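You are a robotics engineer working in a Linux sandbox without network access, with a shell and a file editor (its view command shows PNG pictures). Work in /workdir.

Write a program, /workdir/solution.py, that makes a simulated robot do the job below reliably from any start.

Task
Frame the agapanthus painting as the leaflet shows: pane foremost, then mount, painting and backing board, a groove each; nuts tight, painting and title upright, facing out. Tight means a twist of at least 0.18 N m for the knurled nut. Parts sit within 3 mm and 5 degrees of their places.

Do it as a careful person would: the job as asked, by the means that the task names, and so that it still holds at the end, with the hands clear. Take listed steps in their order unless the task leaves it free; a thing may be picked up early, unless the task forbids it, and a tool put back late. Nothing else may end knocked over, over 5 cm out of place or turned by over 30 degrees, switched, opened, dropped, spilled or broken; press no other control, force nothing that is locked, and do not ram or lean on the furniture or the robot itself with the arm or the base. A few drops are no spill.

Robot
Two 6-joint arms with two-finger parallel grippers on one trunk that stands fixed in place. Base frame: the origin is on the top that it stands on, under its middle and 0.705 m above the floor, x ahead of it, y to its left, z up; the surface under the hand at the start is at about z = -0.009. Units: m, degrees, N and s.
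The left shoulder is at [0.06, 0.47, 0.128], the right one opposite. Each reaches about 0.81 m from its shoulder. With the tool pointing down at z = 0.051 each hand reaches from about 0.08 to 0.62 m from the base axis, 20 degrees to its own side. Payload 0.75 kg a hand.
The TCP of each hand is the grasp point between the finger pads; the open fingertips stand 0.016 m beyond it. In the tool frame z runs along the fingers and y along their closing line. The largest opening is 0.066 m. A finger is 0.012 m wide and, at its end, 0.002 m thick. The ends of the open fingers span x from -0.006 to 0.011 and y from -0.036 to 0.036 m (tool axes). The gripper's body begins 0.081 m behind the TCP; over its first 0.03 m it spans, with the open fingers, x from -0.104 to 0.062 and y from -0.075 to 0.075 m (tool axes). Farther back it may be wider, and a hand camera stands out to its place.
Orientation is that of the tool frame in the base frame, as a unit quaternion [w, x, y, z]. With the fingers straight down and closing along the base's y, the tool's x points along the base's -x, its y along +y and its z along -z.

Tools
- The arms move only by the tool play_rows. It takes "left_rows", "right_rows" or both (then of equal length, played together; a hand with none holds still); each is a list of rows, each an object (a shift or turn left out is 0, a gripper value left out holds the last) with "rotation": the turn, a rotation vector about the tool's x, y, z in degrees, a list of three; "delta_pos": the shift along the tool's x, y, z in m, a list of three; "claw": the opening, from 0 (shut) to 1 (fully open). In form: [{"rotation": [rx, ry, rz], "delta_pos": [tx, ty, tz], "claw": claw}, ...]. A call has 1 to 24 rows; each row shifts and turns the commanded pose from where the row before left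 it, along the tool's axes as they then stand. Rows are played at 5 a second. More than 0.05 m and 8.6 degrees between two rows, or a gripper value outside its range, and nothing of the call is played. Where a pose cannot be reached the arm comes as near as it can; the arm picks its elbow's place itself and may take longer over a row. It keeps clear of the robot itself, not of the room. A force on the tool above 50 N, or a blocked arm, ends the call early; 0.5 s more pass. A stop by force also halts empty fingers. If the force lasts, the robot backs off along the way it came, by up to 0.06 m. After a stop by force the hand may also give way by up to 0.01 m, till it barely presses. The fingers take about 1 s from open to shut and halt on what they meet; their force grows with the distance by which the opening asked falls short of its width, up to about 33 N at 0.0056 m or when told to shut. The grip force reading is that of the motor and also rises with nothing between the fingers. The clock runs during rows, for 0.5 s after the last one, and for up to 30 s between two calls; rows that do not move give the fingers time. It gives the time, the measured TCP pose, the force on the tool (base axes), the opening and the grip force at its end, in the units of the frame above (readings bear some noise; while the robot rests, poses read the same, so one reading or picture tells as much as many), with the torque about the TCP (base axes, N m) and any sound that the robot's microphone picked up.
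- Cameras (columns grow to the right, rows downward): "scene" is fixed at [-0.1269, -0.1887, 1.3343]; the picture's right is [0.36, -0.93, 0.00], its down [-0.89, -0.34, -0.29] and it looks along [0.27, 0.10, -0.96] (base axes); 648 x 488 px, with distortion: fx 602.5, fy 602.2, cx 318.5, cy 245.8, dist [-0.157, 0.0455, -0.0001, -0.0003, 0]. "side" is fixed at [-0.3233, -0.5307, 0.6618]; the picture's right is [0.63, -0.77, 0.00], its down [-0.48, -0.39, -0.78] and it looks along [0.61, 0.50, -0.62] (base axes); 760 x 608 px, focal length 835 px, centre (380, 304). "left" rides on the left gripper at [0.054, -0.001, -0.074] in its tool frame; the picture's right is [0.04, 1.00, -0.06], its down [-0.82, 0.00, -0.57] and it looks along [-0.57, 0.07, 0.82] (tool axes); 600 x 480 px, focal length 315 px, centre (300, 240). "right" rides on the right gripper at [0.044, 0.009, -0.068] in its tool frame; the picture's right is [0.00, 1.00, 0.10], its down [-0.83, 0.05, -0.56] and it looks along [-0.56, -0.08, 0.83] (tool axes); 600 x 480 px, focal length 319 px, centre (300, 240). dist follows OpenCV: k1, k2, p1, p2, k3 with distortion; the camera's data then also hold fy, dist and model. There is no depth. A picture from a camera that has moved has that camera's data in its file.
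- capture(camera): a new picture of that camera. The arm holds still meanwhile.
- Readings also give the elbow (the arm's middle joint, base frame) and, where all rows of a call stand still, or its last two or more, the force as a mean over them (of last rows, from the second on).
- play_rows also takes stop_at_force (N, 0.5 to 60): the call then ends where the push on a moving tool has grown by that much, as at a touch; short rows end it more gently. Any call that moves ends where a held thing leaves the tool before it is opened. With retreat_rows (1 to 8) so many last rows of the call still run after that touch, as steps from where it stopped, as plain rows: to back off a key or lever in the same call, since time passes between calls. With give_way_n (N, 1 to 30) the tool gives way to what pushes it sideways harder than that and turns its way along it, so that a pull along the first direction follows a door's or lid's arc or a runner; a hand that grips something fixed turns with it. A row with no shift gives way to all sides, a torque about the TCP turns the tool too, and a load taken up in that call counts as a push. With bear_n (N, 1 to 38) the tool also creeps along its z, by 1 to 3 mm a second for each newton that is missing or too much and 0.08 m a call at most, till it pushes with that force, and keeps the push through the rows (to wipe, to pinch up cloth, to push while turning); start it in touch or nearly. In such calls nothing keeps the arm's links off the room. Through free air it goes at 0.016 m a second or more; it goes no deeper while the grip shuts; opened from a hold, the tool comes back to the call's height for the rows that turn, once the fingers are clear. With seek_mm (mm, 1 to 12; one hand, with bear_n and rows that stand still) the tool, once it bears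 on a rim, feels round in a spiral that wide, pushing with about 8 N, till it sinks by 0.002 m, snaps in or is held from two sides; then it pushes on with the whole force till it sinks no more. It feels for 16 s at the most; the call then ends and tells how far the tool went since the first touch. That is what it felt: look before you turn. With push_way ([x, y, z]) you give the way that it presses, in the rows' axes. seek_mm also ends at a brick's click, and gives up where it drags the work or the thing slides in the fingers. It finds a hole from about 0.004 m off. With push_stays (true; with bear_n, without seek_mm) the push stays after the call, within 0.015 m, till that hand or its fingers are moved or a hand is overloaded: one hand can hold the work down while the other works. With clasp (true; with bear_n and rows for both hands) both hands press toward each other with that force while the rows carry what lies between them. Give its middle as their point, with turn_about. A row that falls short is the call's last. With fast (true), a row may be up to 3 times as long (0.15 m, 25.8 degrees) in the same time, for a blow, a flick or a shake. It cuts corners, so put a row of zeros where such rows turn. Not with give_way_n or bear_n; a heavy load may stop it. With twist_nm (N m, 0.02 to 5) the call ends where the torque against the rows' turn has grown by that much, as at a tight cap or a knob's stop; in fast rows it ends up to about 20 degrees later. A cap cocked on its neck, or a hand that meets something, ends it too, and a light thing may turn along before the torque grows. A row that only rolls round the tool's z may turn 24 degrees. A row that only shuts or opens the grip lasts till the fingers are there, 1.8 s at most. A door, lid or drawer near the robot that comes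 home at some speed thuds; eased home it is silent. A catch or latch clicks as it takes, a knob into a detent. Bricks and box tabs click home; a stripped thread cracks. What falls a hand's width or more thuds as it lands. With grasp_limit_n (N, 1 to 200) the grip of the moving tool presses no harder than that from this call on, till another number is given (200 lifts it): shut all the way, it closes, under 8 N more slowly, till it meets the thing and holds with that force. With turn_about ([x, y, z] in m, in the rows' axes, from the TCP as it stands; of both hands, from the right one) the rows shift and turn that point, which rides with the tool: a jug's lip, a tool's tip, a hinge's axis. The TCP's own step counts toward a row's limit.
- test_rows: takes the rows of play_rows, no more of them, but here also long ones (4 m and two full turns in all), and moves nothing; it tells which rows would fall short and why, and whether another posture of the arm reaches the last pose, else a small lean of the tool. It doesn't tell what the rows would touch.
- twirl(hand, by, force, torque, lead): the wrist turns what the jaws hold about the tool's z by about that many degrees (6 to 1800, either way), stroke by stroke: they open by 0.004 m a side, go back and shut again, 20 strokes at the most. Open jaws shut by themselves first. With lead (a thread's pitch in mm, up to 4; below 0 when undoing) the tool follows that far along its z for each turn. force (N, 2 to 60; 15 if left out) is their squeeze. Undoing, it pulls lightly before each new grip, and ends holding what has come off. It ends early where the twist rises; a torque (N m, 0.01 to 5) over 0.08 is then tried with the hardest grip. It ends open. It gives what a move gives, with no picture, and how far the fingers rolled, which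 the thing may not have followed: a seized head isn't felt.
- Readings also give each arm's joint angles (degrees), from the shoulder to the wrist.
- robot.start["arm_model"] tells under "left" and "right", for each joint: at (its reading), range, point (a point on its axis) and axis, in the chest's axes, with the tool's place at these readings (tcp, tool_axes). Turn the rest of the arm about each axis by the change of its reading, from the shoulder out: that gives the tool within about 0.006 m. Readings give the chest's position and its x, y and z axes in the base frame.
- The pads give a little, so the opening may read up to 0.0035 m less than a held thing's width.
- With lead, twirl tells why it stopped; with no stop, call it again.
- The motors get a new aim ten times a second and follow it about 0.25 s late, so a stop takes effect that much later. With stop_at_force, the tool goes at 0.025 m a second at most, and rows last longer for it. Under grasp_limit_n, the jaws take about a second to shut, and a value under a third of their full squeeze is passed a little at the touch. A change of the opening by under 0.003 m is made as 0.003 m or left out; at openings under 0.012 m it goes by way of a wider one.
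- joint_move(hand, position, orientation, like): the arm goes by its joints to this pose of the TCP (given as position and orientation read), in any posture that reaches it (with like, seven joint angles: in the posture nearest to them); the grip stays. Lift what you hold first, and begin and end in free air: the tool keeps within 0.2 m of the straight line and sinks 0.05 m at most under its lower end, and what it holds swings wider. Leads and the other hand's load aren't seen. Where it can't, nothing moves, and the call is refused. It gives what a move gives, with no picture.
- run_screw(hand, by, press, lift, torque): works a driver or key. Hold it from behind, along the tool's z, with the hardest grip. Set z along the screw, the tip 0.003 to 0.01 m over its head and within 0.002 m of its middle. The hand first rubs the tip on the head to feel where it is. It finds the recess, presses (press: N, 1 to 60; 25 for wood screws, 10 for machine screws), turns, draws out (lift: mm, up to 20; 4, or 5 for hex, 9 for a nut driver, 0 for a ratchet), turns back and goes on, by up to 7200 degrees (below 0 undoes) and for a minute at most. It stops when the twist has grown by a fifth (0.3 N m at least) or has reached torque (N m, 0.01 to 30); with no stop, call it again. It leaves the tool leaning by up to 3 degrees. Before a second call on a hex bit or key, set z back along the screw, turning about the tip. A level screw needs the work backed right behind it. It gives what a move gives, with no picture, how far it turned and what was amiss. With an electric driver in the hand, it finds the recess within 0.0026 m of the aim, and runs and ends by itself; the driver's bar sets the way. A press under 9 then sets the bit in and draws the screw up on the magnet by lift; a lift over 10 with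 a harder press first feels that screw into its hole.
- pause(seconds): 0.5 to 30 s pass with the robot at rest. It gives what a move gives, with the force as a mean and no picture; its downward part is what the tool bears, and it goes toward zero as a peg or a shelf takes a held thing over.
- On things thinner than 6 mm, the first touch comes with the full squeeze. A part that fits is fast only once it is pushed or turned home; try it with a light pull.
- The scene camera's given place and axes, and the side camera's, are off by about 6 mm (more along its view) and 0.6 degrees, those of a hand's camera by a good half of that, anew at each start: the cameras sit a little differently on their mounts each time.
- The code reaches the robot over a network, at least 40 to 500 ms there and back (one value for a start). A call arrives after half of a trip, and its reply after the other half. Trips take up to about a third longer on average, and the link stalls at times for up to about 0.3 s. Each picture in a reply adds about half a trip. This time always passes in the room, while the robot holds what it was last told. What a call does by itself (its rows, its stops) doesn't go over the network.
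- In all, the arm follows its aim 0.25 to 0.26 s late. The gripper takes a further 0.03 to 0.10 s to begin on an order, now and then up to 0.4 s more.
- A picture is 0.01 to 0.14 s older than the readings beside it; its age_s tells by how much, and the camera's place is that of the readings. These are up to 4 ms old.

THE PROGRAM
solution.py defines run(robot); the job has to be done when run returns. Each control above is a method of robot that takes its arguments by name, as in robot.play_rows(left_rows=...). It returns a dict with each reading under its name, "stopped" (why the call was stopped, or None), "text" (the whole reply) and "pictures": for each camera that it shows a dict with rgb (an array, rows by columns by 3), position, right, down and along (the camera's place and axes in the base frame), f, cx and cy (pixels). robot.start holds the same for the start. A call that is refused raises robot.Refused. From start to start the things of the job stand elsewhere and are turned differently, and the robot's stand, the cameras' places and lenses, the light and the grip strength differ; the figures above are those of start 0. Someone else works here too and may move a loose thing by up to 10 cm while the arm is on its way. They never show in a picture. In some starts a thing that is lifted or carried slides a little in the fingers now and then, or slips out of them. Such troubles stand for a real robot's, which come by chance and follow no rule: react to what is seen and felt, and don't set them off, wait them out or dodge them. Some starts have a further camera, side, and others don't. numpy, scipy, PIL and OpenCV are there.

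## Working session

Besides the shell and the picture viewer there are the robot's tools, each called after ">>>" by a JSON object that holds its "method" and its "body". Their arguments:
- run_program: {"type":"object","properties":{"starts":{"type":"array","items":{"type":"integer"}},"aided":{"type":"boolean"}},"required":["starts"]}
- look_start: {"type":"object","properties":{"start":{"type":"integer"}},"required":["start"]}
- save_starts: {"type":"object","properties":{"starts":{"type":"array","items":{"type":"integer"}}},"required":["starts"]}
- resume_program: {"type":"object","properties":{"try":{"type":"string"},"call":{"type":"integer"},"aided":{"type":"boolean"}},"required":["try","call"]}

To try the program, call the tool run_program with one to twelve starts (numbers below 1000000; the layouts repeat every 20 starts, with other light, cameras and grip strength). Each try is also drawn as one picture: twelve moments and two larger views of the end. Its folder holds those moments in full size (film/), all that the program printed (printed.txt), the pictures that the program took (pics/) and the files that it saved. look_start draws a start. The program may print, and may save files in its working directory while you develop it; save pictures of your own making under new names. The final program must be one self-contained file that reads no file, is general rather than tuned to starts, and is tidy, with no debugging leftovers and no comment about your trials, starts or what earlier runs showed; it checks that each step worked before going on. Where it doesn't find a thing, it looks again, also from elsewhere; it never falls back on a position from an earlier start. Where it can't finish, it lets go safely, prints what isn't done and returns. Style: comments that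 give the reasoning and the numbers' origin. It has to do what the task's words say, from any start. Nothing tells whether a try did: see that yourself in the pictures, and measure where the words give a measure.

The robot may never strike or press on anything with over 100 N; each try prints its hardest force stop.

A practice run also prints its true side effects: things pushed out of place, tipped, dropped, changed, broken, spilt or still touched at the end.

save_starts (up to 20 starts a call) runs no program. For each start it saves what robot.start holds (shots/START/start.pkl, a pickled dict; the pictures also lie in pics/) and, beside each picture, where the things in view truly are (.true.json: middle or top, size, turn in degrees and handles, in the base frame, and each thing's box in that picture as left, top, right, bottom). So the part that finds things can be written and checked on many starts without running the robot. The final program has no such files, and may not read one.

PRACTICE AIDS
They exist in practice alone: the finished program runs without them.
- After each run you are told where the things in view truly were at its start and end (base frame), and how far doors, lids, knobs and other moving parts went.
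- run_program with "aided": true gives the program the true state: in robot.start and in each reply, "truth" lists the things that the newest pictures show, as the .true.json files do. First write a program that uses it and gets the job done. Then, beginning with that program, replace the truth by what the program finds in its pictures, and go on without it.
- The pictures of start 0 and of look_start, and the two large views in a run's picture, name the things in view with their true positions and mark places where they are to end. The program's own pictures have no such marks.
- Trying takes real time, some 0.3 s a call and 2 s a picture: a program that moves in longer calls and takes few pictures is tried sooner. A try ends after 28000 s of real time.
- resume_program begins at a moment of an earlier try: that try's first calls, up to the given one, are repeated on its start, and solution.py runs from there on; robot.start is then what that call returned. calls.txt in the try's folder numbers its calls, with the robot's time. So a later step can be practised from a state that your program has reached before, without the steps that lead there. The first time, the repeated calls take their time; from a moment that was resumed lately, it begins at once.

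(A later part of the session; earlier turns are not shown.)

```bash
cd /workdir && cat src/a_geo.py src/b_parts.py src/c_estimate.py
```

```text
"""Frame the agapanthus painting with two soft-jointed arms.

The grooves leave about 1 mm of play, while the arms are read some degrees wrong and stick
and slip by millimetres. So the program
  * keeps one estimate (a Kalman filter) of the parts' places and of the arms' and cameras'
    errors, and feeds it by fitting the parts' edges to every picture,
  * lets the idle hand's camera watch each part just before it goes in, and
  * closes the loop on the joint readings before every touch.
The parts go in as the task lists them: pane, mount, painting, backing board, rail, nuts, title.

Lengths are in metres and angles in radians, unless a table says mm. A pose is a 4 x 4 matrix.
"""
import itertools

import cv2
import numpy as np
from numpy.linalg import inv, norm
from scipy.spatial.transform import Rotation

MM = 1e-3
DEG = np.pi / 180
X, Y, Z = 0, 1, 2
UP = np.array([0.0, 0.0, 1.0])
SIDE = {'left': 1, 'right': -1}


class Trouble(Exception):
    """A step did not work out; the text tells what was seen or felt."""


# ------------------------------------------------------------------------------- geometry

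def shift(x=0.0, y=0.0, z=0.0):
    pose = np.eye(4)
    pose[:3, 3] = x, y, z
    return pose


def turn(axis, angle):
    """The turn about one axis; an array of angles gives an array of poses."""
    i, j = (axis + 1) % 3, (axis + 2) % 3
    pose = np.zeros(np.shape(angle) + (4, 4))
    pose[..., axis, axis] = pose[..., 3, 3] = 1
    pose[..., i, i] = pose[..., j, j] = np.cos(angle)
    pose[..., j, i] = np.sin(angle)
    pose[..., i, j] = -pose[..., j, i]
    return pose


def from_vector(vector):
    """The pose for six numbers: a shift and a rotation vector."""
    vector = np.array(vector, float)
    pose = np.zeros(vector.shape[:-1] + (4, 4))
    pose[..., :3, :3] = Rotation.from_rotvec(vector[..., 3:]).as_matrix()
    pose[..., :3, 3] = vector[..., :3]
    pose[..., 3, 3] = 1
    return pose


def to_vector(pose):
    rotation = Rotation.from_matrix(np.array(pose[..., :3, :3])).as_rotvec()
    return np.concatenate([pose[..., :3, 3], rotation], -1)


def carry(pose, points):
    """Points given in a pose's own axes, in the axes that the pose is given in."""
    points = np.asarray(points, float)
    offset = pose[..., None, :3, 3] if pose.ndim > 2 and points.ndim > 1 else pose[..., :3, 3]
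    return points @ np.swapaxes(pose[..., :3, :3], -1, -2) + offset


def heading(pose):
    return np.arctan2(pose[..., Y, X], pose[..., X, X])


def upright(pose):
    return shift(*pose[:3, 3]) @ turn(Z, heading(pose))


def wrap(angle):
    return (angle + np.pi) % (2 * np.pi) - np.pi


def pointing_down(yaw, tilt=0.0):
    """Tool axes with the camera's side toward yaw and the fingers leaning that way by tilt."""
    return turn(Z, yaw) @ turn(Y, -tilt) @ turn(X, np.pi)


def between(start, end, step):
    """Poses on the straight way from start (left out) to end; 0.2 m of lever count a turn."""
    way = to_vector(inv(start) @ end)
    count = int(max(norm(way[:3]), 0.2 * norm(way[3:])) / step) + 1
    return start @ from_vector(np.arange(1, count + 1)[:, None] / count * way)


# ----------------------------------------------------------------------------- kinematics
# Link lengths as robot.start["arm_model"] gives them. Of the seven angles read, the third is
# a dummy, and the left arm counts its three rolling joints the other way round.

UPPER_ARM = (0.05955, 0.0, 0.3)
FOREARM = 0.3
HAND = 0.1997
# Some degrees inside the joints' ranges, and off the stretched elbow and the straight wrist,
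# where the robot would choose another posture for the same row.
JOINT_LOW = np.array([-150, -98, 24, -168, 12, -171]) * DEG
JOINT_HIGH = np.array([150, 67, 165, 168, 123, 171]) * DEG
MAX_OPENING = 0.066
FINGERTIP = 0.0155          # beyond the TCP
PAD_MIDDLE = 0.0025         # along the tool's x: the fingers' ends span -6 to 11 mm


def shoulder(side):
    return np.array([0.06, 0.47 * SIDE[side], 0.128])


def links(side, q):
    """Poses of the upper arm, the forearm and the tool at joint angles q (..., 6)."""
    upper = shift(*shoulder(side)) @ turn(Z, q[..., 0]) @ turn(Y, q[..., 1])
    fore = upper @ shift(*UPPER_ARM) @ turn(Y, q[..., 2])
    wrist = turn(Z, q[..., 3]) @ turn(Y, q[..., 4]) @ turn(Z, q[..., 5])
    return upper, fore, fore @ shift(z=FOREARM) @ wrist @ shift(z=HAND)


def tool_at(side, q):
    return links(side, q)[2]


def joints_for(side, tool):
    """Joint angles (elbow up, wrist bent down) for tool poses; joint_room tells the reach."""
    wrist = tool[..., :3, 3] - HAND * tool[..., :3, Z] - shoulder(side)
    upper, crank = norm(UPPER_ARM), np.arctan2(UPPER_ARM[X], UPPER_ARM[Z])
    cosine = ((wrist ** 2).sum(-1) - upper ** 2 - FOREARM ** 2) / (2 * upper * FOREARM)
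    bend = np.arccos(np.clip(cosine, -1, 1)) - np.maximum(cosine - 1, 0)    # < 0: out of reach
    q0 = np.arctan2(wrist[..., Y], wrist[..., X])
    q1 = (np.arctan2(np.hypot(wrist[..., X], wrist[..., Y]), wrist[..., Z]) - crank
          - np.arctan2(FOREARM * np.sin(bend), upper + FOREARM * np.cos(bend)))
    q2 = bend + crank
    rest = np.swapaxes(turn(Z, q0) @ turn(Y, q1 + q2), -1, -2) @ tool
    return np.stack([q0, q1, q2, np.arctan2(rest[..., Y, Z], rest[..., X, Z]),
                     np.arccos(np.clip(rest[..., Z, Z], -1, 1)),
                     np.arctan2(rest[..., Z, Y], -rest[..., Z, X])], -1)


def joint_room(q):
    """The angle left to the nearest end of a joint's range, or till the block on the back
    of the hand (42 degrees off its axis, seen from the wrist) comes down on the forearm."""
    apart = np.arccos(-np.cos(42 * DEG) * np.cos(q[..., 4])
                      - np.sin(42 * DEG) * np.sin(q[..., 4]) * np.cos(q[..., 5]))
    return np.minimum(np.minimum(q - JOINT_LOW, JOINT_HIGH - q).min(-1), apart - 30 * DEG)


def raised(q, point, side, height):
    """The posture that raises a point of the hand by the shoulder joint alone. That is the one
    move that the other joints' sticking does not spoil, and near the frame's top it is plumb."""
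    lever = norm(point[:2] - shoulder(side)[:2])
    return q - np.multiply.outer(height / lever, np.eye(6)[1])


def hand_balls(opening):
    """Balls (x, y, z, radius; tool axes) that cover the gripper, the fingers first.

    The fingers are wedges that widen from the tip; their outline is measured in the hand
    cameras' pictures, the body's is from the robot's description (all in mm).
    """
    finger = [(-1, 1, 12, 3.5), (6, 1, 12, 3.5), (-2.5, 2.5, 4, 4.5), (7, 2.5, 4, 4.5),
              (-4, 4.5, -6, 6), (7.5, 4.5, -6, 6), (-6, 7, -18, 8), (8, 7, -18, 8),
              (-11, 10, -33, 11), (9, 10, -33, 11), (-19, 11, -52, 15), (11, 11, -52, 15)]
    fingers = [(x, sign * (opening / 2 / MM + y), z, radius)
               for x, y, z, radius in finger for sign in (1, -1)]
    slide = [(0, y, -88, 28) for y in (-52, -26, 0, 26, 52)]
    body = [(50, 0, -78, 20), (38, 0, -105, 26), (-83, 0, -108, 34), (-45, 0, -115, 30),
            (0, 0, -120, 40), (0, 0, -160, 40), (0, 0, -200, 42)]
    return np.array(fingers + slide + body) * MM


TIP_BALLS, FINGER_BALLS = 16, 24
UPPER_BALLS = np.array([(0, 0, 0.17, 0.045), (0, 0, 0.23, 0.045), (0.005, 0, 0.29, 0.05)])
FORE_BALLS = np.array([(0, 0, z, radius) for z, radius in
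                       ((0, 0.055), (0.06, 0.042), (0.12, 0.04), (0.18, 0.045), (0.24, 0.045))])


def arm_balls(side, q, on_tool):
    """Centres (..., n, 3) and radii (n) of the balls on the tool and those that cover the arm."""
    groups = list(zip(links(side, q), (UPPER_BALLS, FORE_BALLS, on_tool)))[::-1]
    return (np.concatenate([carry(pose, balls[:, :3]) for pose, balls in groups], -2),
            np.concatenate([balls[:, 3] for _, balls in groups]))


# ---------------------------------------------------------------------------------- parts
# The kit's proportions in mm, measured by fitting edges in many views. The whole kit comes
# a little larger or smaller, across and in height apart; the estimate finds those two factors.
# A part's own X runs along its length, its front looks toward -Y, and Z = 0 is its underside.

BASE_TOP = 21.45
POST_X, POST_Y, POST_TOP = (69.1, 92.0), (-15.3, 20.5), 131.9
GROOVE_END = 75.9
GROOVE_Y = {'pane': -7.9, 'mount': -0.9, 'painting': 6.1, 'backing board': 13.1}
SILL_TOP, GROOVE_FLOOR = 31.0, 32.3
STUD_X, STUD_Y, STUD_TOP = 82.7, 2.6, 161.2
TITLE_Y, TITLE_FLOOR = -31.9, 13.5
SHEET_X, SHEET_TOP = 75.0, 105.0
TITLE_X, TITLE_TOP = 28.0, 24.0
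HALF_THICKNESS = 1.5
RAIL_X, RAIL_Y, RAIL_TOP = 92.1, 18.0, 18.0
NUT_RADIUS, NUT_TOP = 12.45, 18.0
LEAD_IN = 5.4               # so far a nut slips over its stud before the thread begins
RACK_TOP, RACK_SLOT_Y, RACK_FLOOR = 19.55, 45.3, 5.0
HOLDER_TOP, HOLDER_FLOOR = 11.75, 4.0
FOOT = 0.6                  # so much of a standing part's side is lost in the table's cover


def outline(xs, ys, z):
    corners = [(xs[0], ys[0], z), (xs[1], ys[0], z), (xs[1], ys[1], z), (xs[0], ys[1], z)]
    return list(zip(corners, corners[1:] + corners[:1]))


def uprights(xs, ys, zs):
    return [((x, y, zs[0]), (x, y, zs[1])) for x in xs for y in ys]


def block(xs, ys, zs):
    return outline(xs, ys, zs[0]) + outline(xs, ys, zs[1]) + uprights(xs, ys, zs)


def ring(x, y, z, radius, count=8):
    """A polygon whose sides touch the circle at their middles, where they are sampled."""
    radius = radius / np.cos(np.pi / count)
    corners = [(x + radius * np.cos(angle), y + radius * np.sin(angle), z)
               for angle in np.linspace(0, 2 * np.pi, count + 1)]
    return list(zip(corners, corners[1:]))


def both(half):
    return -half, half


class Shape:
    """Edges to look for, boxes (x range, y range, z range) that hide and collide, and upright
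    cylinders (x, y, radius, z range), whose edges depend on where they are seen from."""

    def __init__(self, edges, boxes, cylinders=(), clear=False):
        self.edges = np.array(edges, float) * MM
        self.boxes = np.sort(np.array(boxes, float), -1).swapaxes(1, 2) * MM
        self.low, self.high = self.boxes[:, 0].min(0), self.boxes[:, 1].max(0)
        self.cylinders, self.clear = cylinders, clear

    def edges_from(self, eye):
        sides = []
        for (x, y, radius, zs), sign in itertools.product(self.cylinders, (1, -1)):
            way = eye[:2] / MM - (x, y)
            angle = np.arctan2(way[Y], way[X]) + sign * np.arccos(min(radius / norm(way), 1))
            sides += uprights([x + radius * np.cos(angle)], [y + radius * np.sin(angle)], zs)
        return np.vstack([self.edges, np.reshape(sides, (-1, 2, 3)) * MM])


class NutShape(Shape):
    """A knurled head on a collar. It glitters, so only its outline counts."""

    HEIGHTS, RADII = (0.2, 2.9, 3.0, 15.0, NUT_TOP), (8.1, 8.1, 12.2, 12.2, 8.7)

    def __init__(self):
        rims = [edge for z, radius in zip(self.HEIGHTS, self.RADII)
                for edge in ring(0, 0, z, radius, 16)]
        super().__init__(rims, [(both(NUT_RADIUS), both(NUT_RADIUS), (0, NUT_TOP))],
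                         [(0, 0, NUT_RADIUS, self.HEIGHTS[2:4])])

    def resting(self, tilt, size):
        """Its pose, tilted so on the table, from the point below its middle."""
        heights, middle = np.array(self.HEIGHTS) * size[Z] * MM, NUT_TOP / 2 * size[Z] * MM
        depths = (middle - heights) * np.cos(tilt) + np.array(self.RADII) * MM * np.sin(tilt)
        return shift(z=depths.max()) @ turn(Y, tilt) @ shift(z=-middle)

    def edges_from(self, eye):
        edges = super().edges_from(eye)
        ways = edges.mean(1) - eye
        steps = np.linspace(-25, 25, 100)[:, None, None]
        passed = edges.mean(1) / MM + steps * ways / norm(ways, axis=1, keepdims=True)
        radii = np.interp(passed[..., Z], self.HEIGHTS, self.RADII, 0, 0)
        return edges[(norm(passed[..., :2], axis=2) > radii - 0.1).all(0)]


def frame_shape():
    base = both(110), both(47.5), (FOOT, BASE_TOP)
    sill = both(POST_X[0]), POST_Y, (BASE_TOP, SILL_TOP)
    lip = both(POST_X[0]), (POST_Y[0], -10.9), (BASE_TOP, 38.0)
    boxes = [base, sill, lip]
    edges = block(*base) + outline(both(28.9), (TITLE_Y - 2.1, TITLE_Y + 2.1), BASE_TOP)
    edges += outline(both(POST_X[1]), POST_Y, BASE_TOP)
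    edges += [((-POST_X[0], y, z), (POST_X[0], y, z))
              for y, z in ((POST_Y[1], SILL_TOP), (lip[Y][0], lip[Z][1]), (lip[Y][1], lip[Z][1]))]
    for end in (1, -1):
        inner, outer, bottom = end * POST_X[0], end * POST_X[1], end * GROOVE_END
        stud = end * STUD_X
        boxes += [((inner, outer), POST_Y, (BASE_TOP, POST_TOP)),
                  ((stud - 2, stud + 2), (STUD_Y - 2, STUD_Y + 2), (POST_TOP, STUD_TOP))]
        edges += uprights((inner, outer), POST_Y, (lip[Z][1], POST_TOP))
        edges += outline((inner, outer), POST_Y, POST_TOP)[:3]
        for y in GROOVE_Y.values():
            edges += [((bottom, y - 2.85, POST_TOP), (bottom, y + 2.85, POST_TOP))]
            edges += uprights([inner], (y - 1.8, y + 1.8), (43, POST_TOP - 12))
    return Shape(edges, boxes, [(x, STUD_Y, 2.9, (POST_TOP, STUD_TOP - 1)) for x in both(STUD_X)])


def stand_shape(half_x, half_y, top, screw_x, slots=()):
    """A rack or the title's holder: a slotted board with two screw heads."""
    board = both(half_x), both(half_y), (FOOT, top)
    edges = block(*board) + [edge for x in both(screw_x) for edge in ring(x, 0, top + 1.1, 2.9)]
    for y in slots:
        edges += outline(both(77.8), (y - 2.7, y + 2.7), top)
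    return Shape(edges, [board])


def plate_shape(half_x, top, clear=False):
    plate = both(half_x), both(HALF_THICKNESS), (0, top)
    return Shape(block(*plate), [plate], clear=clear)


def mount_shape():
    faces, window_x, window_z = both(1.25), 56.0, (17.4, 87.6)
    bars = [(both(SHEET_X), faces, zs) for zs in ((0, window_z[0]), (window_z[1], SHEET_TOP))]
    bars += [((end * window_x, end * SHEET_X), faces, (0, SHEET_TOP)) for end in (1, -1)]
    edges = block(both(SHEET_X), faces, (0, SHEET_TOP)) + block(both(window_x), faces, window_z)
    return Shape(edges, bars)


def rail_shape():
    bar = both(RAIL_X), both(RAIL_Y), (FOOT / 2, RAIL_TOP)
    holes = [edge for x in both(STUD_X) for edge in ring(x, 0, RAIL_TOP, 3.4)]
    return Shape(block(*bar) + holes, [bar])


RACK = stand_shape(87.1, 60.4, RACK_TOP, 60.2, both(RACK_SLOT_Y))
NUT = NutShape()
SHAPES = {
    'frame': frame_shape(), 'left rack': RACK, 'right rack': RACK, 'rail': rail_shape(),
    'holder': stand_shape(45, 11.9, HOLDER_TOP, 38), 'mount': mount_shape(),
    'painting': plate_shape(SHEET_X, SHEET_TOP), 'backing board': plate_shape(SHEET_X, SHEET_TOP),
    'title': plate_shape(TITLE_X, TITLE_TOP), 'first nut': NUT, 'second nut': NUT,
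    'pane': plate_shape(SHEET_X, SHEET_TOP, clear=True),
}
RACKS = ('left rack', 'right rack')
NUTS = ('first nut', 'second nut')
LOOSE = ('frame', 'rail') + NUTS    # the racks and the holder are screwed down
SHEETS = ('pane', 'mount', 'painting', 'backing board')     # from the front to the back


# ------------------------------------------------------------------------------- estimate

def spread(shifts_mm, turns_deg):
    """Standard deviations for a pose; one number stands for all three axes."""
    return np.r_[np.broadcast_to(shifts_mm, 3) * MM, np.broadcast_to(turns_deg, 3) * DEG]


class Estimate:
    """An extended Kalman filter. Its models are functions of the state that take whole
    arrays of states, so one call gives all the derivatives."""

    PROBE = 1e-3            # standard deviations, for the derivatives

    def __init__(self):
        self.x, self.cov = np.zeros(0), np.zeros((0, 0))
        self.size_slot = self.unknowns([0.05, 0.08])

    def unknowns(self, deviations):
        slot = slice(len(self.x), len(self.x) + len(deviations))
        self.x = np.pad(self.x, (0, len(deviations)))
        self.cov = np.pad(self.cov, (0, len(deviations)))
        self.cov[slot, slot] = np.diag(np.square(deviations))
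        return slot

    def size(self, x=None):
        """The kit's scale along X, Y and Z."""
        return 1 + (self.x if x is None else x)[..., self.size_slot][..., [0, 0, 1]]

    def scaled(self, point_mm, x=None):
        """The shift to a point of the parts' tables, at the kit's true size."""
        point = self.size(x) * point_mm * MM
        return from_vector(np.concatenate([point, 0 * point], -1))

    def snapshot(self):
        return self.x.copy(), self.cov.copy()

    def restore(self, snapshot):
        self.x, self.cov = snapshot[0].copy(), snapshot[1].copy()

    def slopes(self, model):
        """A square root of the covariance, and the model's change along each of its columns."""
        values, vectors = np.linalg.eigh(self.cov)
        root = vectors * np.sqrt(np.maximum(values, 0))
        outputs = model(self.x + self.PROBE * np.vstack([0 * self.x, root.T]))
        return root, (outputs[1:] - outputs[0]).reshape(len(root), -1).T / self.PROBE

    def modes(self, model, count):
        """The ways of changing the state by one deviation that change the model most."""
        root, slopes = self.slopes(model)
        ways = np.linalg.eigh(slopes.T @ slopes)[1][:, ::-1][:, :count]
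        return root @ ways, slopes @ ways

    def absorb(self, modes, step, information):
        """Move by step along the modes, about which that much has been learnt."""
        unit = np.eye(len(step))
        self.x = self.x + modes @ step
        self.cov = self.cov - modes @ (unit - inv(unit + information)) @ modes.T

    def constrain(self, model, deviations):
        """Take in that the model's outputs are zero, within the given deviations."""
        modes, slopes = self.modes(lambda x: model(x) / deviations, len(deviations))
        information, step = slopes.T @ slopes, np.zeros(len(deviations))
        for _ in range(3):
            miss = slopes @ step - model(self.x + modes @ step) / deviations
            step = np.linalg.solve(np.eye(len(step)) + information, slopes.T @ miss)
        self.absorb(modes, step, information)

    def fade(self, slot, kept, deviations):
        """Let these unknowns drift back toward their first spread; kept is the share that stays."""
        self.x[slot] *= kept
        self.cov[slot] *= kept
        self.cov[:, slot] *= kept
        self.cov[slot, slot] += (1 - kept ** 2) * np.diag(np.square(deviations))


class Body:
    """Anything with an uncertain pose. It rides on its parent: the table, a part or a hand."""

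    def __init__(self, estimate, parent=None, base=None, deviations=(0,) * 6):
        self.estimate, self.parent = estimate, parent
        self.base = np.eye(4) if base is None else base
        self.slot, self.slack, self.pivot = estimate.unknowns(deviations), deviations, np.eye(4)

    def on_parent(self, x=None):
        return self.base @ from_vector((self.estimate.x if x is None else x)[..., self.slot])

    def pose(self, x=None):
        return self.parent.pose(x) @ self.on_parent(x) if self.parent else self.on_parent(x)

    def put(self, parent, slack, where=None, pivot=np.eye(4)):
        """Ride on parent from now on, at where(state) or else where the body is now.

        slack tells how far it may be off that place, and how far it may slip later on.
        """
        estimate, where = self.estimate, where or self.pose

        def relative(x):
            return inv(parent.pose(x)) @ where(x)

        base = relative(estimate.x)
        root, slopes = estimate.slopes(lambda x: to_vector(inv(base) @ relative(x)))
        root[self.slot] = slopes
        estimate.x[self.slot], estimate.cov = 0, root @ root.T
        self.parent, self.base, self.slack, self.pivot = parent, base, slack, pivot
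        self.loosen(slack)

    def loosen(self, deviations):
        """Allow for a chance move along and about the axes of the body's pivot."""
        axes = self.pivot[:3, :3]
        lever = np.kron(np.eye(2), axes)
        lever[:3, 3:] = np.cross(self.pivot[:3, 3], axes.T).T
        self.estimate.cov[self.slot, self.slot] += lever @ np.diag(np.square(deviations)) @ lever.T


class Thing(Body):
    """A part of the kit, or a stand. It has no parent while its place is not known."""

    def __init__(self, estimate, name):
        super().__init__(estimate)
        self.name, self.shape = name, SHAPES[name]
        self.home = None        # the slot where a plate last stood
        self.turned = 0.0       # how far a nut has been screwed on,
        self.snug = False       # and whether it has been felt to bear
        self.troubles = 0       # how many steps with it have gone wrong

    def stretched(self, x=None):
        """Takes the points of its shape to the base frame."""
        size = self.estimate.size(x)
        return self.pose(x) * np.concatenate([size, np.ones_like(size[..., :1])], -1)[..., None, :]

    def at(self, *point_mm, x=None):
        """The pose, with this thing's axes, of a point of the parts' tables."""
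        return self.pose(x) @ self.estimate.scaled(point_mm, x)

    def unleant(self):
        """Its pose without the few degrees that it may lean in a slot; a nut may lie any way."""
        return self.pose() if self.shape is NUT else upright(self.pose())

    def middle(self):
        return carry(self.stretched(), (self.shape.low + self.shape.high) / 2)
```

```bash
cd /workdir && cat src/d_vision.py src/f_find.py
```

```text
# --------------------------------------------------------------------------------- vision

TO_LUMA_CHROMA = np.array([[0.3, 0.59, 0.11], [0.7, -0.59, -0.11], [-0.3, -0.59, 0.89]])
TO_YELLOWNESS = np.array([[20, 50, -70], [-30, 30, 0], [4, 4, 0]])
DIRECTIONS = 8              # classes of edge direction in the coarse search
MARK_SPACING = 7            # px between the samples along an edge
GOOD_FIT = 0.55             # a right fit finds some 85 % of its edges, a wrong one under 40 %


def camera_pose(data):
    axes = Rotation.from_matrix(np.c_[data['right'], data['down'], data['along']])
    return from_vector(np.r_[data['position'], axes.as_rotvec()])


def gradient(image):
    smooth = cv2.GaussianBlur(image.astype('f'), (0, 0), 0.7)
    return [cv2.Scharr(smooth, -1, 1 - axis, axis, scale=1 / 32) for axis in (X, Y)]


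def ray_hits(eye, points, boxes, reach=1.0, skin=0.2 * MM):
    """Whether the rays from eye toward the points enter a box before reach times their length."""
    way = points - eye
    way = np.where(np.abs(way) < 1e-12, 1e-12, way)[:, None]
    first, second = (boxes[:, 0] + skin - eye) / way, (boxes[:, 1] - skin - eye) / way
    enter, leave = np.minimum(first, second).max(2), np.maximum(first, second).min(2)
    return ((enter < leave) & (enter < reach) & (leave > 0)).any(1)


def best_step(score, slopes, widths, draws):
    """Cross-entropy search along whitened modes, while the score is blurred less and less."""
    random = np.random.default_rng(0)
    count = slopes.shape[-1]
    steps = random.normal(size=(draws, count)) * random.uniform(0.2, 1.5, (draws, 1))
    metric = slopes.T @ slopes / len(slopes)
    for width in widths:
        best = steps[np.argsort(0.5 * (steps ** 2).sum(1) - score(steps, width))[:25]]
        scatter = np.linalg.cholesky(inv(metric / (0.4 * width) ** 2 + 3 * np.eye(count)))
        steps = np.repeat(best, 30, 0)
        steps = np.vstack([best, steps + random.normal(size=steps.shape) @ scatter.T])
    return best[0]


class Marks:
    """Sample points on those edges of a thing that a picture should show."""

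    def __init__(self, picture, thing, others=()):
        view = picture.view(thing)
        back = inv(view)
        edges = thing.shape.edges_from(back[:3, 3])
        rays = carry(view, edges)
        rays /= norm(rays, axis=2, keepdims=True)
        lengths = picture.focal[X] * norm(rays[:, 0] - rays[:, 1], axis=1)
        spacing = MARK_SPACING * (2 if thing.shape.clear else 1)    # faint edges: average more
        counts = np.where(lengths > 1.4, np.clip(np.round(lengths / spacing - 0.3), 1, 24), 0)
        edge = np.repeat(np.arange(len(edges)), counts.astype(int))
        place = np.concatenate([(np.arange(count) + 0.7) / (count + 0.4) for count in counts])
        along = edges[edge, 1] - edges[edge, 0]
        points = edges[edge, 0] + place[:, None] * along
        seen = carry(view, points)
        pixels = picture.project(seen)
        tangents = picture.project(carry(view, points + 1e-3 * along)) - pixels
        spans = norm(tangents, axis=1) + 1e-12
        tangents /= spans[:, None]
        normals = np.c_[-tangents[:, Y], tangents[:, X]]
        metres = seen[:, Z] / picture.focal[X]

        def on_thing(offset):
            beside = seen + np.pad(normals, ((0, 0), (0, 1))) * offset * metres[:, None]
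            return ray_hits(back[:3, 3], carry(back, beside), thing.shape.boxes, np.inf, 0)

        keep = picture.shows(seen)
        weights = np.ones(len(points))
        if thing.shape is not NUT:
            keep &= ~ray_hits(back[:3, 3], points, thing.shape.boxes)
            # A crease may not show at all, and close to the outline it would be taken for that.
            crease = on_thing(0.2) & on_thing(-0.2)
            keep &= ~crease | (on_thing(2.5) & on_thing(-2.5))
            weights[crease] = 0.5
        for other in others:
            if other is not thing and not other.shape.clear:
                into = inv(picture.view(other))
                keep &= ~ray_hits(into[:3, 3], carry(into, seen), other.shape.boxes)
        self.picture, self.thing, self.count = picture, thing, int(keep.sum())
        self.points, self.pixels, self.weights = points[keep], pixels[keep], weights[keep]
        self.tangents, self.normals, self.metres = tangents[keep], normals[keep], metres[keep]
        self.spans = np.minimum(spans * 1e3 / counts[edge], spacing)[keep]
        # A third of a pixel of noise and 0.2 mm of error in the shape; the marks of one edge
        # share their error, so that they count as three at most.
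        self.noise = np.hypot(0.35, 0.2 * MM / self.metres) * (1.4 if thing.shape is NUT else 1)
        self.share = 1 / (1 + np.bincount(edge[keep], minlength=len(edges))[edge[keep]] / 3)
        middle = picture.project(carry(view, (thing.shape.low + thing.shape.high) / 2))
        outward = np.sign(((self.pixels - middle) * self.normals).sum(1))
        self.bleed = outward * (0.7 if thing.shape is NUT else 0)
        angles = np.arctan2(self.normals[:, Y], self.normals[:, X])
        self.directions = np.round(angles * DIRECTIONS / np.pi).astype(int) % DIRECTIONS

    def pixels_at(self, x):
        return self.picture.project(carry(self.picture.view(self.thing, x), self.points))

    def offsets(self, x):
        """How far the marks move along their normals with the state x."""
        return ((self.pixels_at(x) - self.pixels) * self.normals).sum(-1)

    def crossings(self, reach):
        """Where edges cross each mark's normal (px from the mark), and how strong they are."""
        offsets, shape = np.arange(-reach, reach + 0.1, 0.5), self.thing.shape
        places = np.linspace(-0.4, 0.4, 7 if shape.clear else 3)
        slopes = self.picture.brass_gradient if shape is NUT else self.picture.gradient
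        across = 0
        for place in places:
            start = self.pixels + place * self.spans[:, None] * self.tangents
            grid = (start[:, None] + offsets[:, None] * self.normals[:, None]).astype('f')
            for axis in (X, Y):
                across = across + (cv2.remap(slopes[axis], grid, None, cv2.INTER_CUBIC)
                                   * self.normals[:, axis, None, None])
        # In units of the faintest edge that counts, in grey levels a pixel.
        size = norm(across, axis=2) / len(places) / (1.0 if shape.clear else 2.0)
        before, here, after = size[:, :-4], size[:, 2:-2], size[:, 4:]
        bulge = 2 * here - before - after
        peak = (here >= size[:, 1:-3]) & (here > size[:, 3:-1]) & (here > 1) & (bulge > 0)
        refined = offsets[2:-2] + np.clip((after - before) / np.maximum(2 * bulge, 1e-6), -0.5, 0.5)
        return refined, np.where(peak, np.minimum(here, 7), 0)


def joined(all_marks, *names):
    return [np.concatenate([getattr(marks, name) for marks in all_marks]) for name in names]


class Picture:
    """One camera's picture, with what the robot itself hides in it."""

    def __init__(self, data, camera, robot_balls):
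        self.rgb, self.camera = np.asarray(data['rgb']), camera
        self.focal = np.array([data['f'], data.get('fy', data['f'])])
        self.centre = np.array([data['cx'], data['cy']]) - 0.5      # pixel middles are whole
        self.distortion = data.get('dist')
        self.extent = np.array(self.rgb.shape[1::-1])
        self.gradient = gradient(self.rgb @ TO_LUMA_CHROMA.T)
        # Brass is told by its hue alone, which neither its glitter nor its shadow changes.
        self.brass_gradient = gradient(np.log(self.rgb + 12.0) @ TO_YELLOWNESS.T)
        self.edge_distances = None
        self.robot_depth = np.full(self.rgb.shape[:2], np.inf, 'f')
        centres, radii = carry(inv(camera.pose()), robot_balls[0]), robot_balls[1] + 1.5 * MM
        for index in np.argsort(-centres[:, Z]):
            centre, radius = centres[index], radii[index]
            if centre[Z] > max(radius, 0.45 * norm(centre)):
                size = int(self.focal[X] * radius * norm(centre) / centre[Z] ** 2) + 2
                middle = tuple(int(value) for value in self.project(centre))
                cv2.circle(self.robot_depth, middle, size, float(centre[Z] - radius), -1)
        # The balls are larger than the robot, which is dark grey: what is not, lies beside it.
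        logs = np.log(cv2.GaussianBlur(self.rgb.astype('f'), (0, 0), 0.8) + 12)
        covered = np.isfinite(self.robot_depth)
        logs -= np.median(logs[covered | ~covered.any()], axis=0)
        light = logs.mean(2)
        grey = (light < 0.7) & (norm(logs - light[..., None], axis=2) < 0.22)
        grey = cv2.morphologyEx(grey.astype('u1'), cv2.MORPH_OPEN, np.ones((2, 2)))
        self.robot_depth[cv2.dilate(grey, np.ones((5, 5))) == 0] = np.inf

    def view(self, thing, x=None):
        return inv(self.camera.pose(x)) @ thing.stretched(x)

    def project(self, points):
        flat = points[..., :2] / np.maximum(points[..., 2:], 0.01)
        if self.distortion is not None:
            k1, k2, p1, p2, k3 = self.distortion
            square = np.minimum((flat ** 2).sum(-1, keepdims=True), 1.0)
            skew = 2 * (p2 * flat[..., :1] + p1 * flat[..., 1:])
            flat = (flat * (1 + square * (k1 + square * (k2 + square * k3)) + skew)
                    + square * [p2, p1])
        return flat * self.focal + self.centre

    def lookup(self, pixels):
        """Rows and columns for these pixel places, and whether they lie well in the picture."""
        whole = np.round(pixels).astype(int)
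        inside = np.clip(whole, 3, self.extent - 4)
        return inside[..., Y], inside[..., X], (inside == whole).all(-1)

    def shows(self, points):
        """Whether points (camera axes) lie in the picture and are not hidden by the robot."""
        rows, columns, inside = self.lookup(self.project(points))
        return inside & (points[..., Z] > 0.03) & (points[..., Z] < self.robot_depth[rows, columns])

    def colours(self, points):
        """The colours at points of the base frame, and whether each point is in view."""
        seen = carry(inv(self.camera.pose()), points)
        rows, columns, _ = self.lookup(self.project(seen))
        return self.rgb[rows, columns].astype(float), self.shows(seen)

    def nearness(self, pixels, directions, width):
        """From 1 on an edge of the same direction to 0 far off; 0.3 where nothing can be seen."""
        if self.edge_distances is None:
            gx, gy = self.gradient
            xx, yy, xy = (gx * gx).sum(2), (gy * gy).sum(2), (gx * gy).sum(2)
            angle, strength = np.arctan2(2 * xy, xx - yy) / 2, 20 * np.sqrt(xx + yy)
            edges = cv2.Canny((strength * np.cos(angle)).astype('i2'),
                              (strength * np.sin(angle)).astype('i2'), 60, 140, L2gradient=True)
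            self.edge_distances = np.array([cv2.distanceTransform(
                ((edges == 0) | (np.cos(2 * (angle - k * np.pi / DIRECTIONS)) < 0.75)).astype('u1'),
                cv2.DIST_L2, 3) for k in range(DIRECTIONS)])
        rows, columns, inside = self.lookup(pixels)
        near = 1 / (1 + (self.edge_distances[directions, rows, columns] / width) ** 2)
        return np.where(inside & np.isinf(self.robot_depth[rows, columns]), near, 0.3)


class Look:
    """Pictures of one moment. They are fitted together, before the arms move again."""

    def __init__(self, estimate, pictures):
        self.estimate, self.pictures, self.picture = estimate, pictures, pictures[0]
        self.fits = {}          # for each thing, the share of its edges that was found

    def marks(self, things, others):
        all_marks = [Marks(picture, thing, others) for picture in self.pictures for thing in things]
        return [marks for marks in all_marks if marks.count]

    def align(self, things, others):
        """Bring things to within some pixels of their edges, if they may be farther off."""
        all_marks = self.marks(things, others)
        counts = [marks.count for marks in all_marks]
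        if sum(counts) < 8:
            return
        some = slice(None, None, 1 + sum(counts) // 400)
        modes, slopes = self.estimate.modes(lambda x: np.concatenate(
            [marks.pixels_at(x) for marks in all_marks], -2)[..., some, :], 8)
        doubt = np.sqrt(2 * (slopes ** 2).sum() / len(slopes))
        if doubt < 7:
            return
        owners = np.repeat([marks.picture for marks in all_marks], counts)[some]
        pixels, directions, weights = (
            values[some] for values in joined(all_marks, 'pixels', 'directions', 'weights'))

        def score(steps, width):
            moved, total = pixels + (steps @ slopes.T).reshape(len(steps), -1, 2), 0
            for picture in self.pictures:
                own = owners == picture
                total += 2 * picture.nearness(moved[:, own], directions[own], width) @ weights[own]
            return total

        step = best_step(score, slopes, np.geomspace(min(doubt / 2, 10), 1.4, 7), 2500)
        self.estimate.absorb(modes, step, slopes.T @ slopes / len(slopes) / 1.5 ** 2)

    def fit(self, thing, others, least=GOOD_FIT):
        """Fit a thing's edges, take the result in if enough of them are found, and tell so."""
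        before = self.estimate.snapshot()
        # From above, little else of the frame shows than the rail and the nuts on it.
        group = [thing] + [other for other in others if other.parent is thing and other.name in LOOSE]
        if not thing.shape.clear:
            self.align(group, others)
        self.fits[thing] = self.refine(self.marks(group, others))
        if not self.confirms(thing, least):
            self.estimate.restore(before)
        return self.confirms(thing, least)

    def refine(self, all_marks):
        """Move marks onto edges. Gives the share that found one, or None for too few marks."""
        estimate = self.estimate
        if sum(marks.count for marks in all_marks) < 8:
            return None
        worth, share, noise, bleed, metres = joined(all_marks, 'weights', 'share', 'noise',
                                                    'bleed', 'metres')

        def offsets(x):
            return np.concatenate([marks.offsets(x) for marks in all_marks], -1)

        # The last mode changes no state: colour bleeds, so that a nut may look larger than it is.
        modes, slopes = estimate.modes(offsets, 2 + 6 * len(all_marks))
        modes, slopes = np.pad(modes, ((0, 0), (0, 1))), np.c_[slopes, bleed]
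        doubt = norm(slopes, axis=1)
        if worth.sum() < min(4 + 2 * doubt.mean(), 14):     # a chance match is too likely
            return None
        reach = np.clip(round(3 * doubt.max()), 7, 30)
        found, strength = np.concatenate([marks.crossings(reach) for marks in all_marks], 1)
        step, index = np.zeros(slopes.shape[1]), np.arange(len(found))

        def score(steps, width):
            # A lone edge on a mark's normal is strong evidence, one among many is weak.
            blurred = cv2.GaussianBlur(strength, (0, 1), 2 * width)
            odds = np.log(0.3 + 0.7 * blurred / (strength.mean(1, keepdims=True) + 0.1))
            bins = np.round(2 * steps @ slopes.T).astype(int) + odds.shape[1] // 2
            return odds[index, bins.clip(0, odds.shape[1] - 1)] @ (worth * share ** 0.5)

        if doubt.mean() > 0.7:
            step = best_step(score, slopes, np.geomspace(max(doubt.mean() / 2, 1), 0.6, 5), 1500)
        for width in (3, 2.5, 2, 2, 1.7, 1.7):
            window = width * noise
            misses = found - (offsets(estimate.x + modes @ step) + step[-1] * bleed)[:, None]
            nearest = (np.log(strength + 1e-300) - 0.5 * (misses / window[:, None]) ** 2).argmax(1)
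            miss = np.where(strength[index, nearest] > 0, misses[index, nearest], 1e3)
            weights = worth * share / (noise * (1 + (miss / window) ** 2)) ** 2
            information = (slopes.T * weights) @ slopes
            step = np.linalg.solve(np.eye(len(step)) + information,
                                   (slopes.T * weights) @ (miss + slopes @ step))
        # From afar, neighbouring edges blur into one, so such a picture is trusted less.
        estimate.absorb(modes, step, information / max(np.median(metres) / MM, 1) ** 3)
        return np.average(np.abs(miss) < 2 * noise, weights=worth)

    def follow(self, thing, others):
        """Fit a known thing. If that goes badly it may have slipped, so it is tried afresh."""
        before = self.estimate.snapshot()
        self.fit(thing, others)
        first, after = self.fits[thing], self.estimate.snapshot()
        if first is not None and first < 0.85 and np.any(thing.slack):
            self.estimate.restore(before)
            thing.loosen(thing.slack)
            if not self.fit(thing, others, max(first + 0.12, GOOD_FIT)):
                self.estimate.restore(after)
                self.fits[thing] = first

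    def confirms(self, thing, least=GOOD_FIT):
        return (self.fits.get(thing) or 0) >= least


# -------------------------------------------------------------------------------- finding

def within(u, v, half_u, half_v):
    return (np.abs(u) < half_u) & (np.abs(v) < half_v)


def ramp(value, start, end):
    return np.clip((value - start) / (end - start), 0, 1)


class TopView:
    """A picture laid onto the level of the low parts' tops, for finding things by colour.

    Colours are taken relative to the table's, which cancels the light and the camera's cast.
    Cells that are hidden by what is already known count as unseen.
    """

    CELL = 3 * MM

    def __init__(self, bench, picture, height=16 * MM):
        self.table = bench.table.pose()[Z, 3]
        xs, ys = np.arange(-0.07, 0.75, self.CELL), np.arange(-0.6, 0.6, self.CELL)
        self.points = np.stack(np.broadcast_arrays(xs[:, None], ys, self.table + height), -1)
        colours, seen = picture.colours(self.points)
        known = Room(bench.boxes() + bench.leaflet_boxes(), [], self.table)
        seen[seen] = ~known.hides(picture.camera.pose()[:3, 3], self.points[seen])
        logs = np.log(colours + 8)
        red, green, blue = np.moveaxis(logs - np.median(logs[seen | ~seen.any()], axis=0), -1, 0)
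        self.seen, self.light = seen, (red + green + blue) / 3
        warmth = np.maximum(red - blue, 1.3 * (red - green))
        self.wood = seen * ramp(warmth, 0.08, 0.18)
        self.blue = seen * ramp(blue - red, 0.3, 0.5)
        self.brass = seen * ramp(green - blue, 0.15, 0.55)
        self.slate = seen * ramp(self.light, -0.3, -0.5) * ramp(warmth, 0.18, 0.08)

    def matches(self, layers, yaws, least, count=3, reach=130):
        """The best places, as poses on the table, of a pattern that scores at least so much.

        A layer is (weight, map, region); a region is a test on a thing's own X and Y in mm.
        """
        span = np.arange(-(reach // 3), reach // 3 + 1) * self.CELL / MM
        x, y = span[:, None], span
        scores = []
        for yaw in yaws:
            u, v = x * np.cos(yaw) + y * np.sin(yaw), y * np.cos(yaw) - x * np.sin(yaw)
            kernels = [region(u, v).astype('f') for _, _, region in layers]
            scores.append(sum(cv2.filter2D(cells.astype('f'), -1, weight * kernel / kernel.sum(),
                                           borderType=cv2.BORDER_CONSTANT)
                              for (weight, cells, _), kernel in zip(layers, kernels)))
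        best, best_yaw, poses = np.max(scores, 0), np.argmax(scores, 0), []
        while len(poses) < count and best.max() >= least:
            cell = np.unravel_index(best.argmax(), best.shape)
            poses.append(shift(*self.points[cell][:2], self.table) @ turn(Z, yaws[best_yaw[cell]]))
            best[norm(self.points - self.points[cell], axis=2) < 0.012] = -1
        return poses

    def candidates(self, thing):
        """Likely poses of a standing thing; the edge fit has the last word."""
        def slab(cells, half_u, half_v, rim=12):
            return [(1, cells, lambda u, v: within(u, v, half_u, half_v)),
                    (-1, cells, lambda u, v: (within(u, v, half_u + rim, half_v + rim)
                                              & ~within(u, v, half_u, half_v)))]

        yaws = np.arange(-180, 0, 4) * DEG      # a half turn, with the front toward the robot
        if thing.name == 'frame':
            return self.matches(slab(self.slate + self.wood, 107, 46) + [
                (1, self.slate, lambda u, v: within(u, np.abs(v) - 35, 100, 9)),
                (1, self.wood, lambda u, v: within(u, v, 85, 14))], yaws, 1.2, 6)
        if thing.name in RACKS:
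            own_half = self.points[..., Y] * SIDE[thing.name.split()[0]] > -0.04
            return self.matches(slab((self.wood + self.blue) * own_half, 85, 59), yaws, 0.35, 12)
        if thing.name == 'holder':
            return self.matches(slab(self.wood, 44, 12, 8), yaws, 0.4, 5)
        if thing.name == 'rail':
            return self.matches(slab(self.wood, 90, 18), yaws, 0.4, 6)
        return self.matches([(1, self.brass, lambda u, v: np.hypot(u, v) < 12),
                             (-1, self.brass, lambda u, v: np.abs(np.hypot(u, v) - 21) < 4)],
                            [0], 0.25, 6, 30)

    def leaflet(self):
        """The pose of the leaflet's lower edge, or None: 0.4 m of bright paper that rises from
        its shadow on the table, with a dark panel printed above its right half."""
        ahead, behind = np.roll(self.light, 1, 0), np.roll(self.light, -1, 0)
        bare = np.roll(self.seen & (self.wood < 0.5) & (self.light > -0.45), 3, 0)
        step = ramp(behind - ahead, 0.03, 0.15) * (behind > -0.2) * bare
        found = self.matches([(1, step, lambda u, v: within(u, v, 200, 3)),
                              (0.5, self.seen & (self.light < -0.4),
                               lambda u, v: within(u - 100, v - 50, 75, 25))],
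                             np.arange(-125, -55) * DEG, 0.55, 1, 230)
        return found[0] if found else None
```

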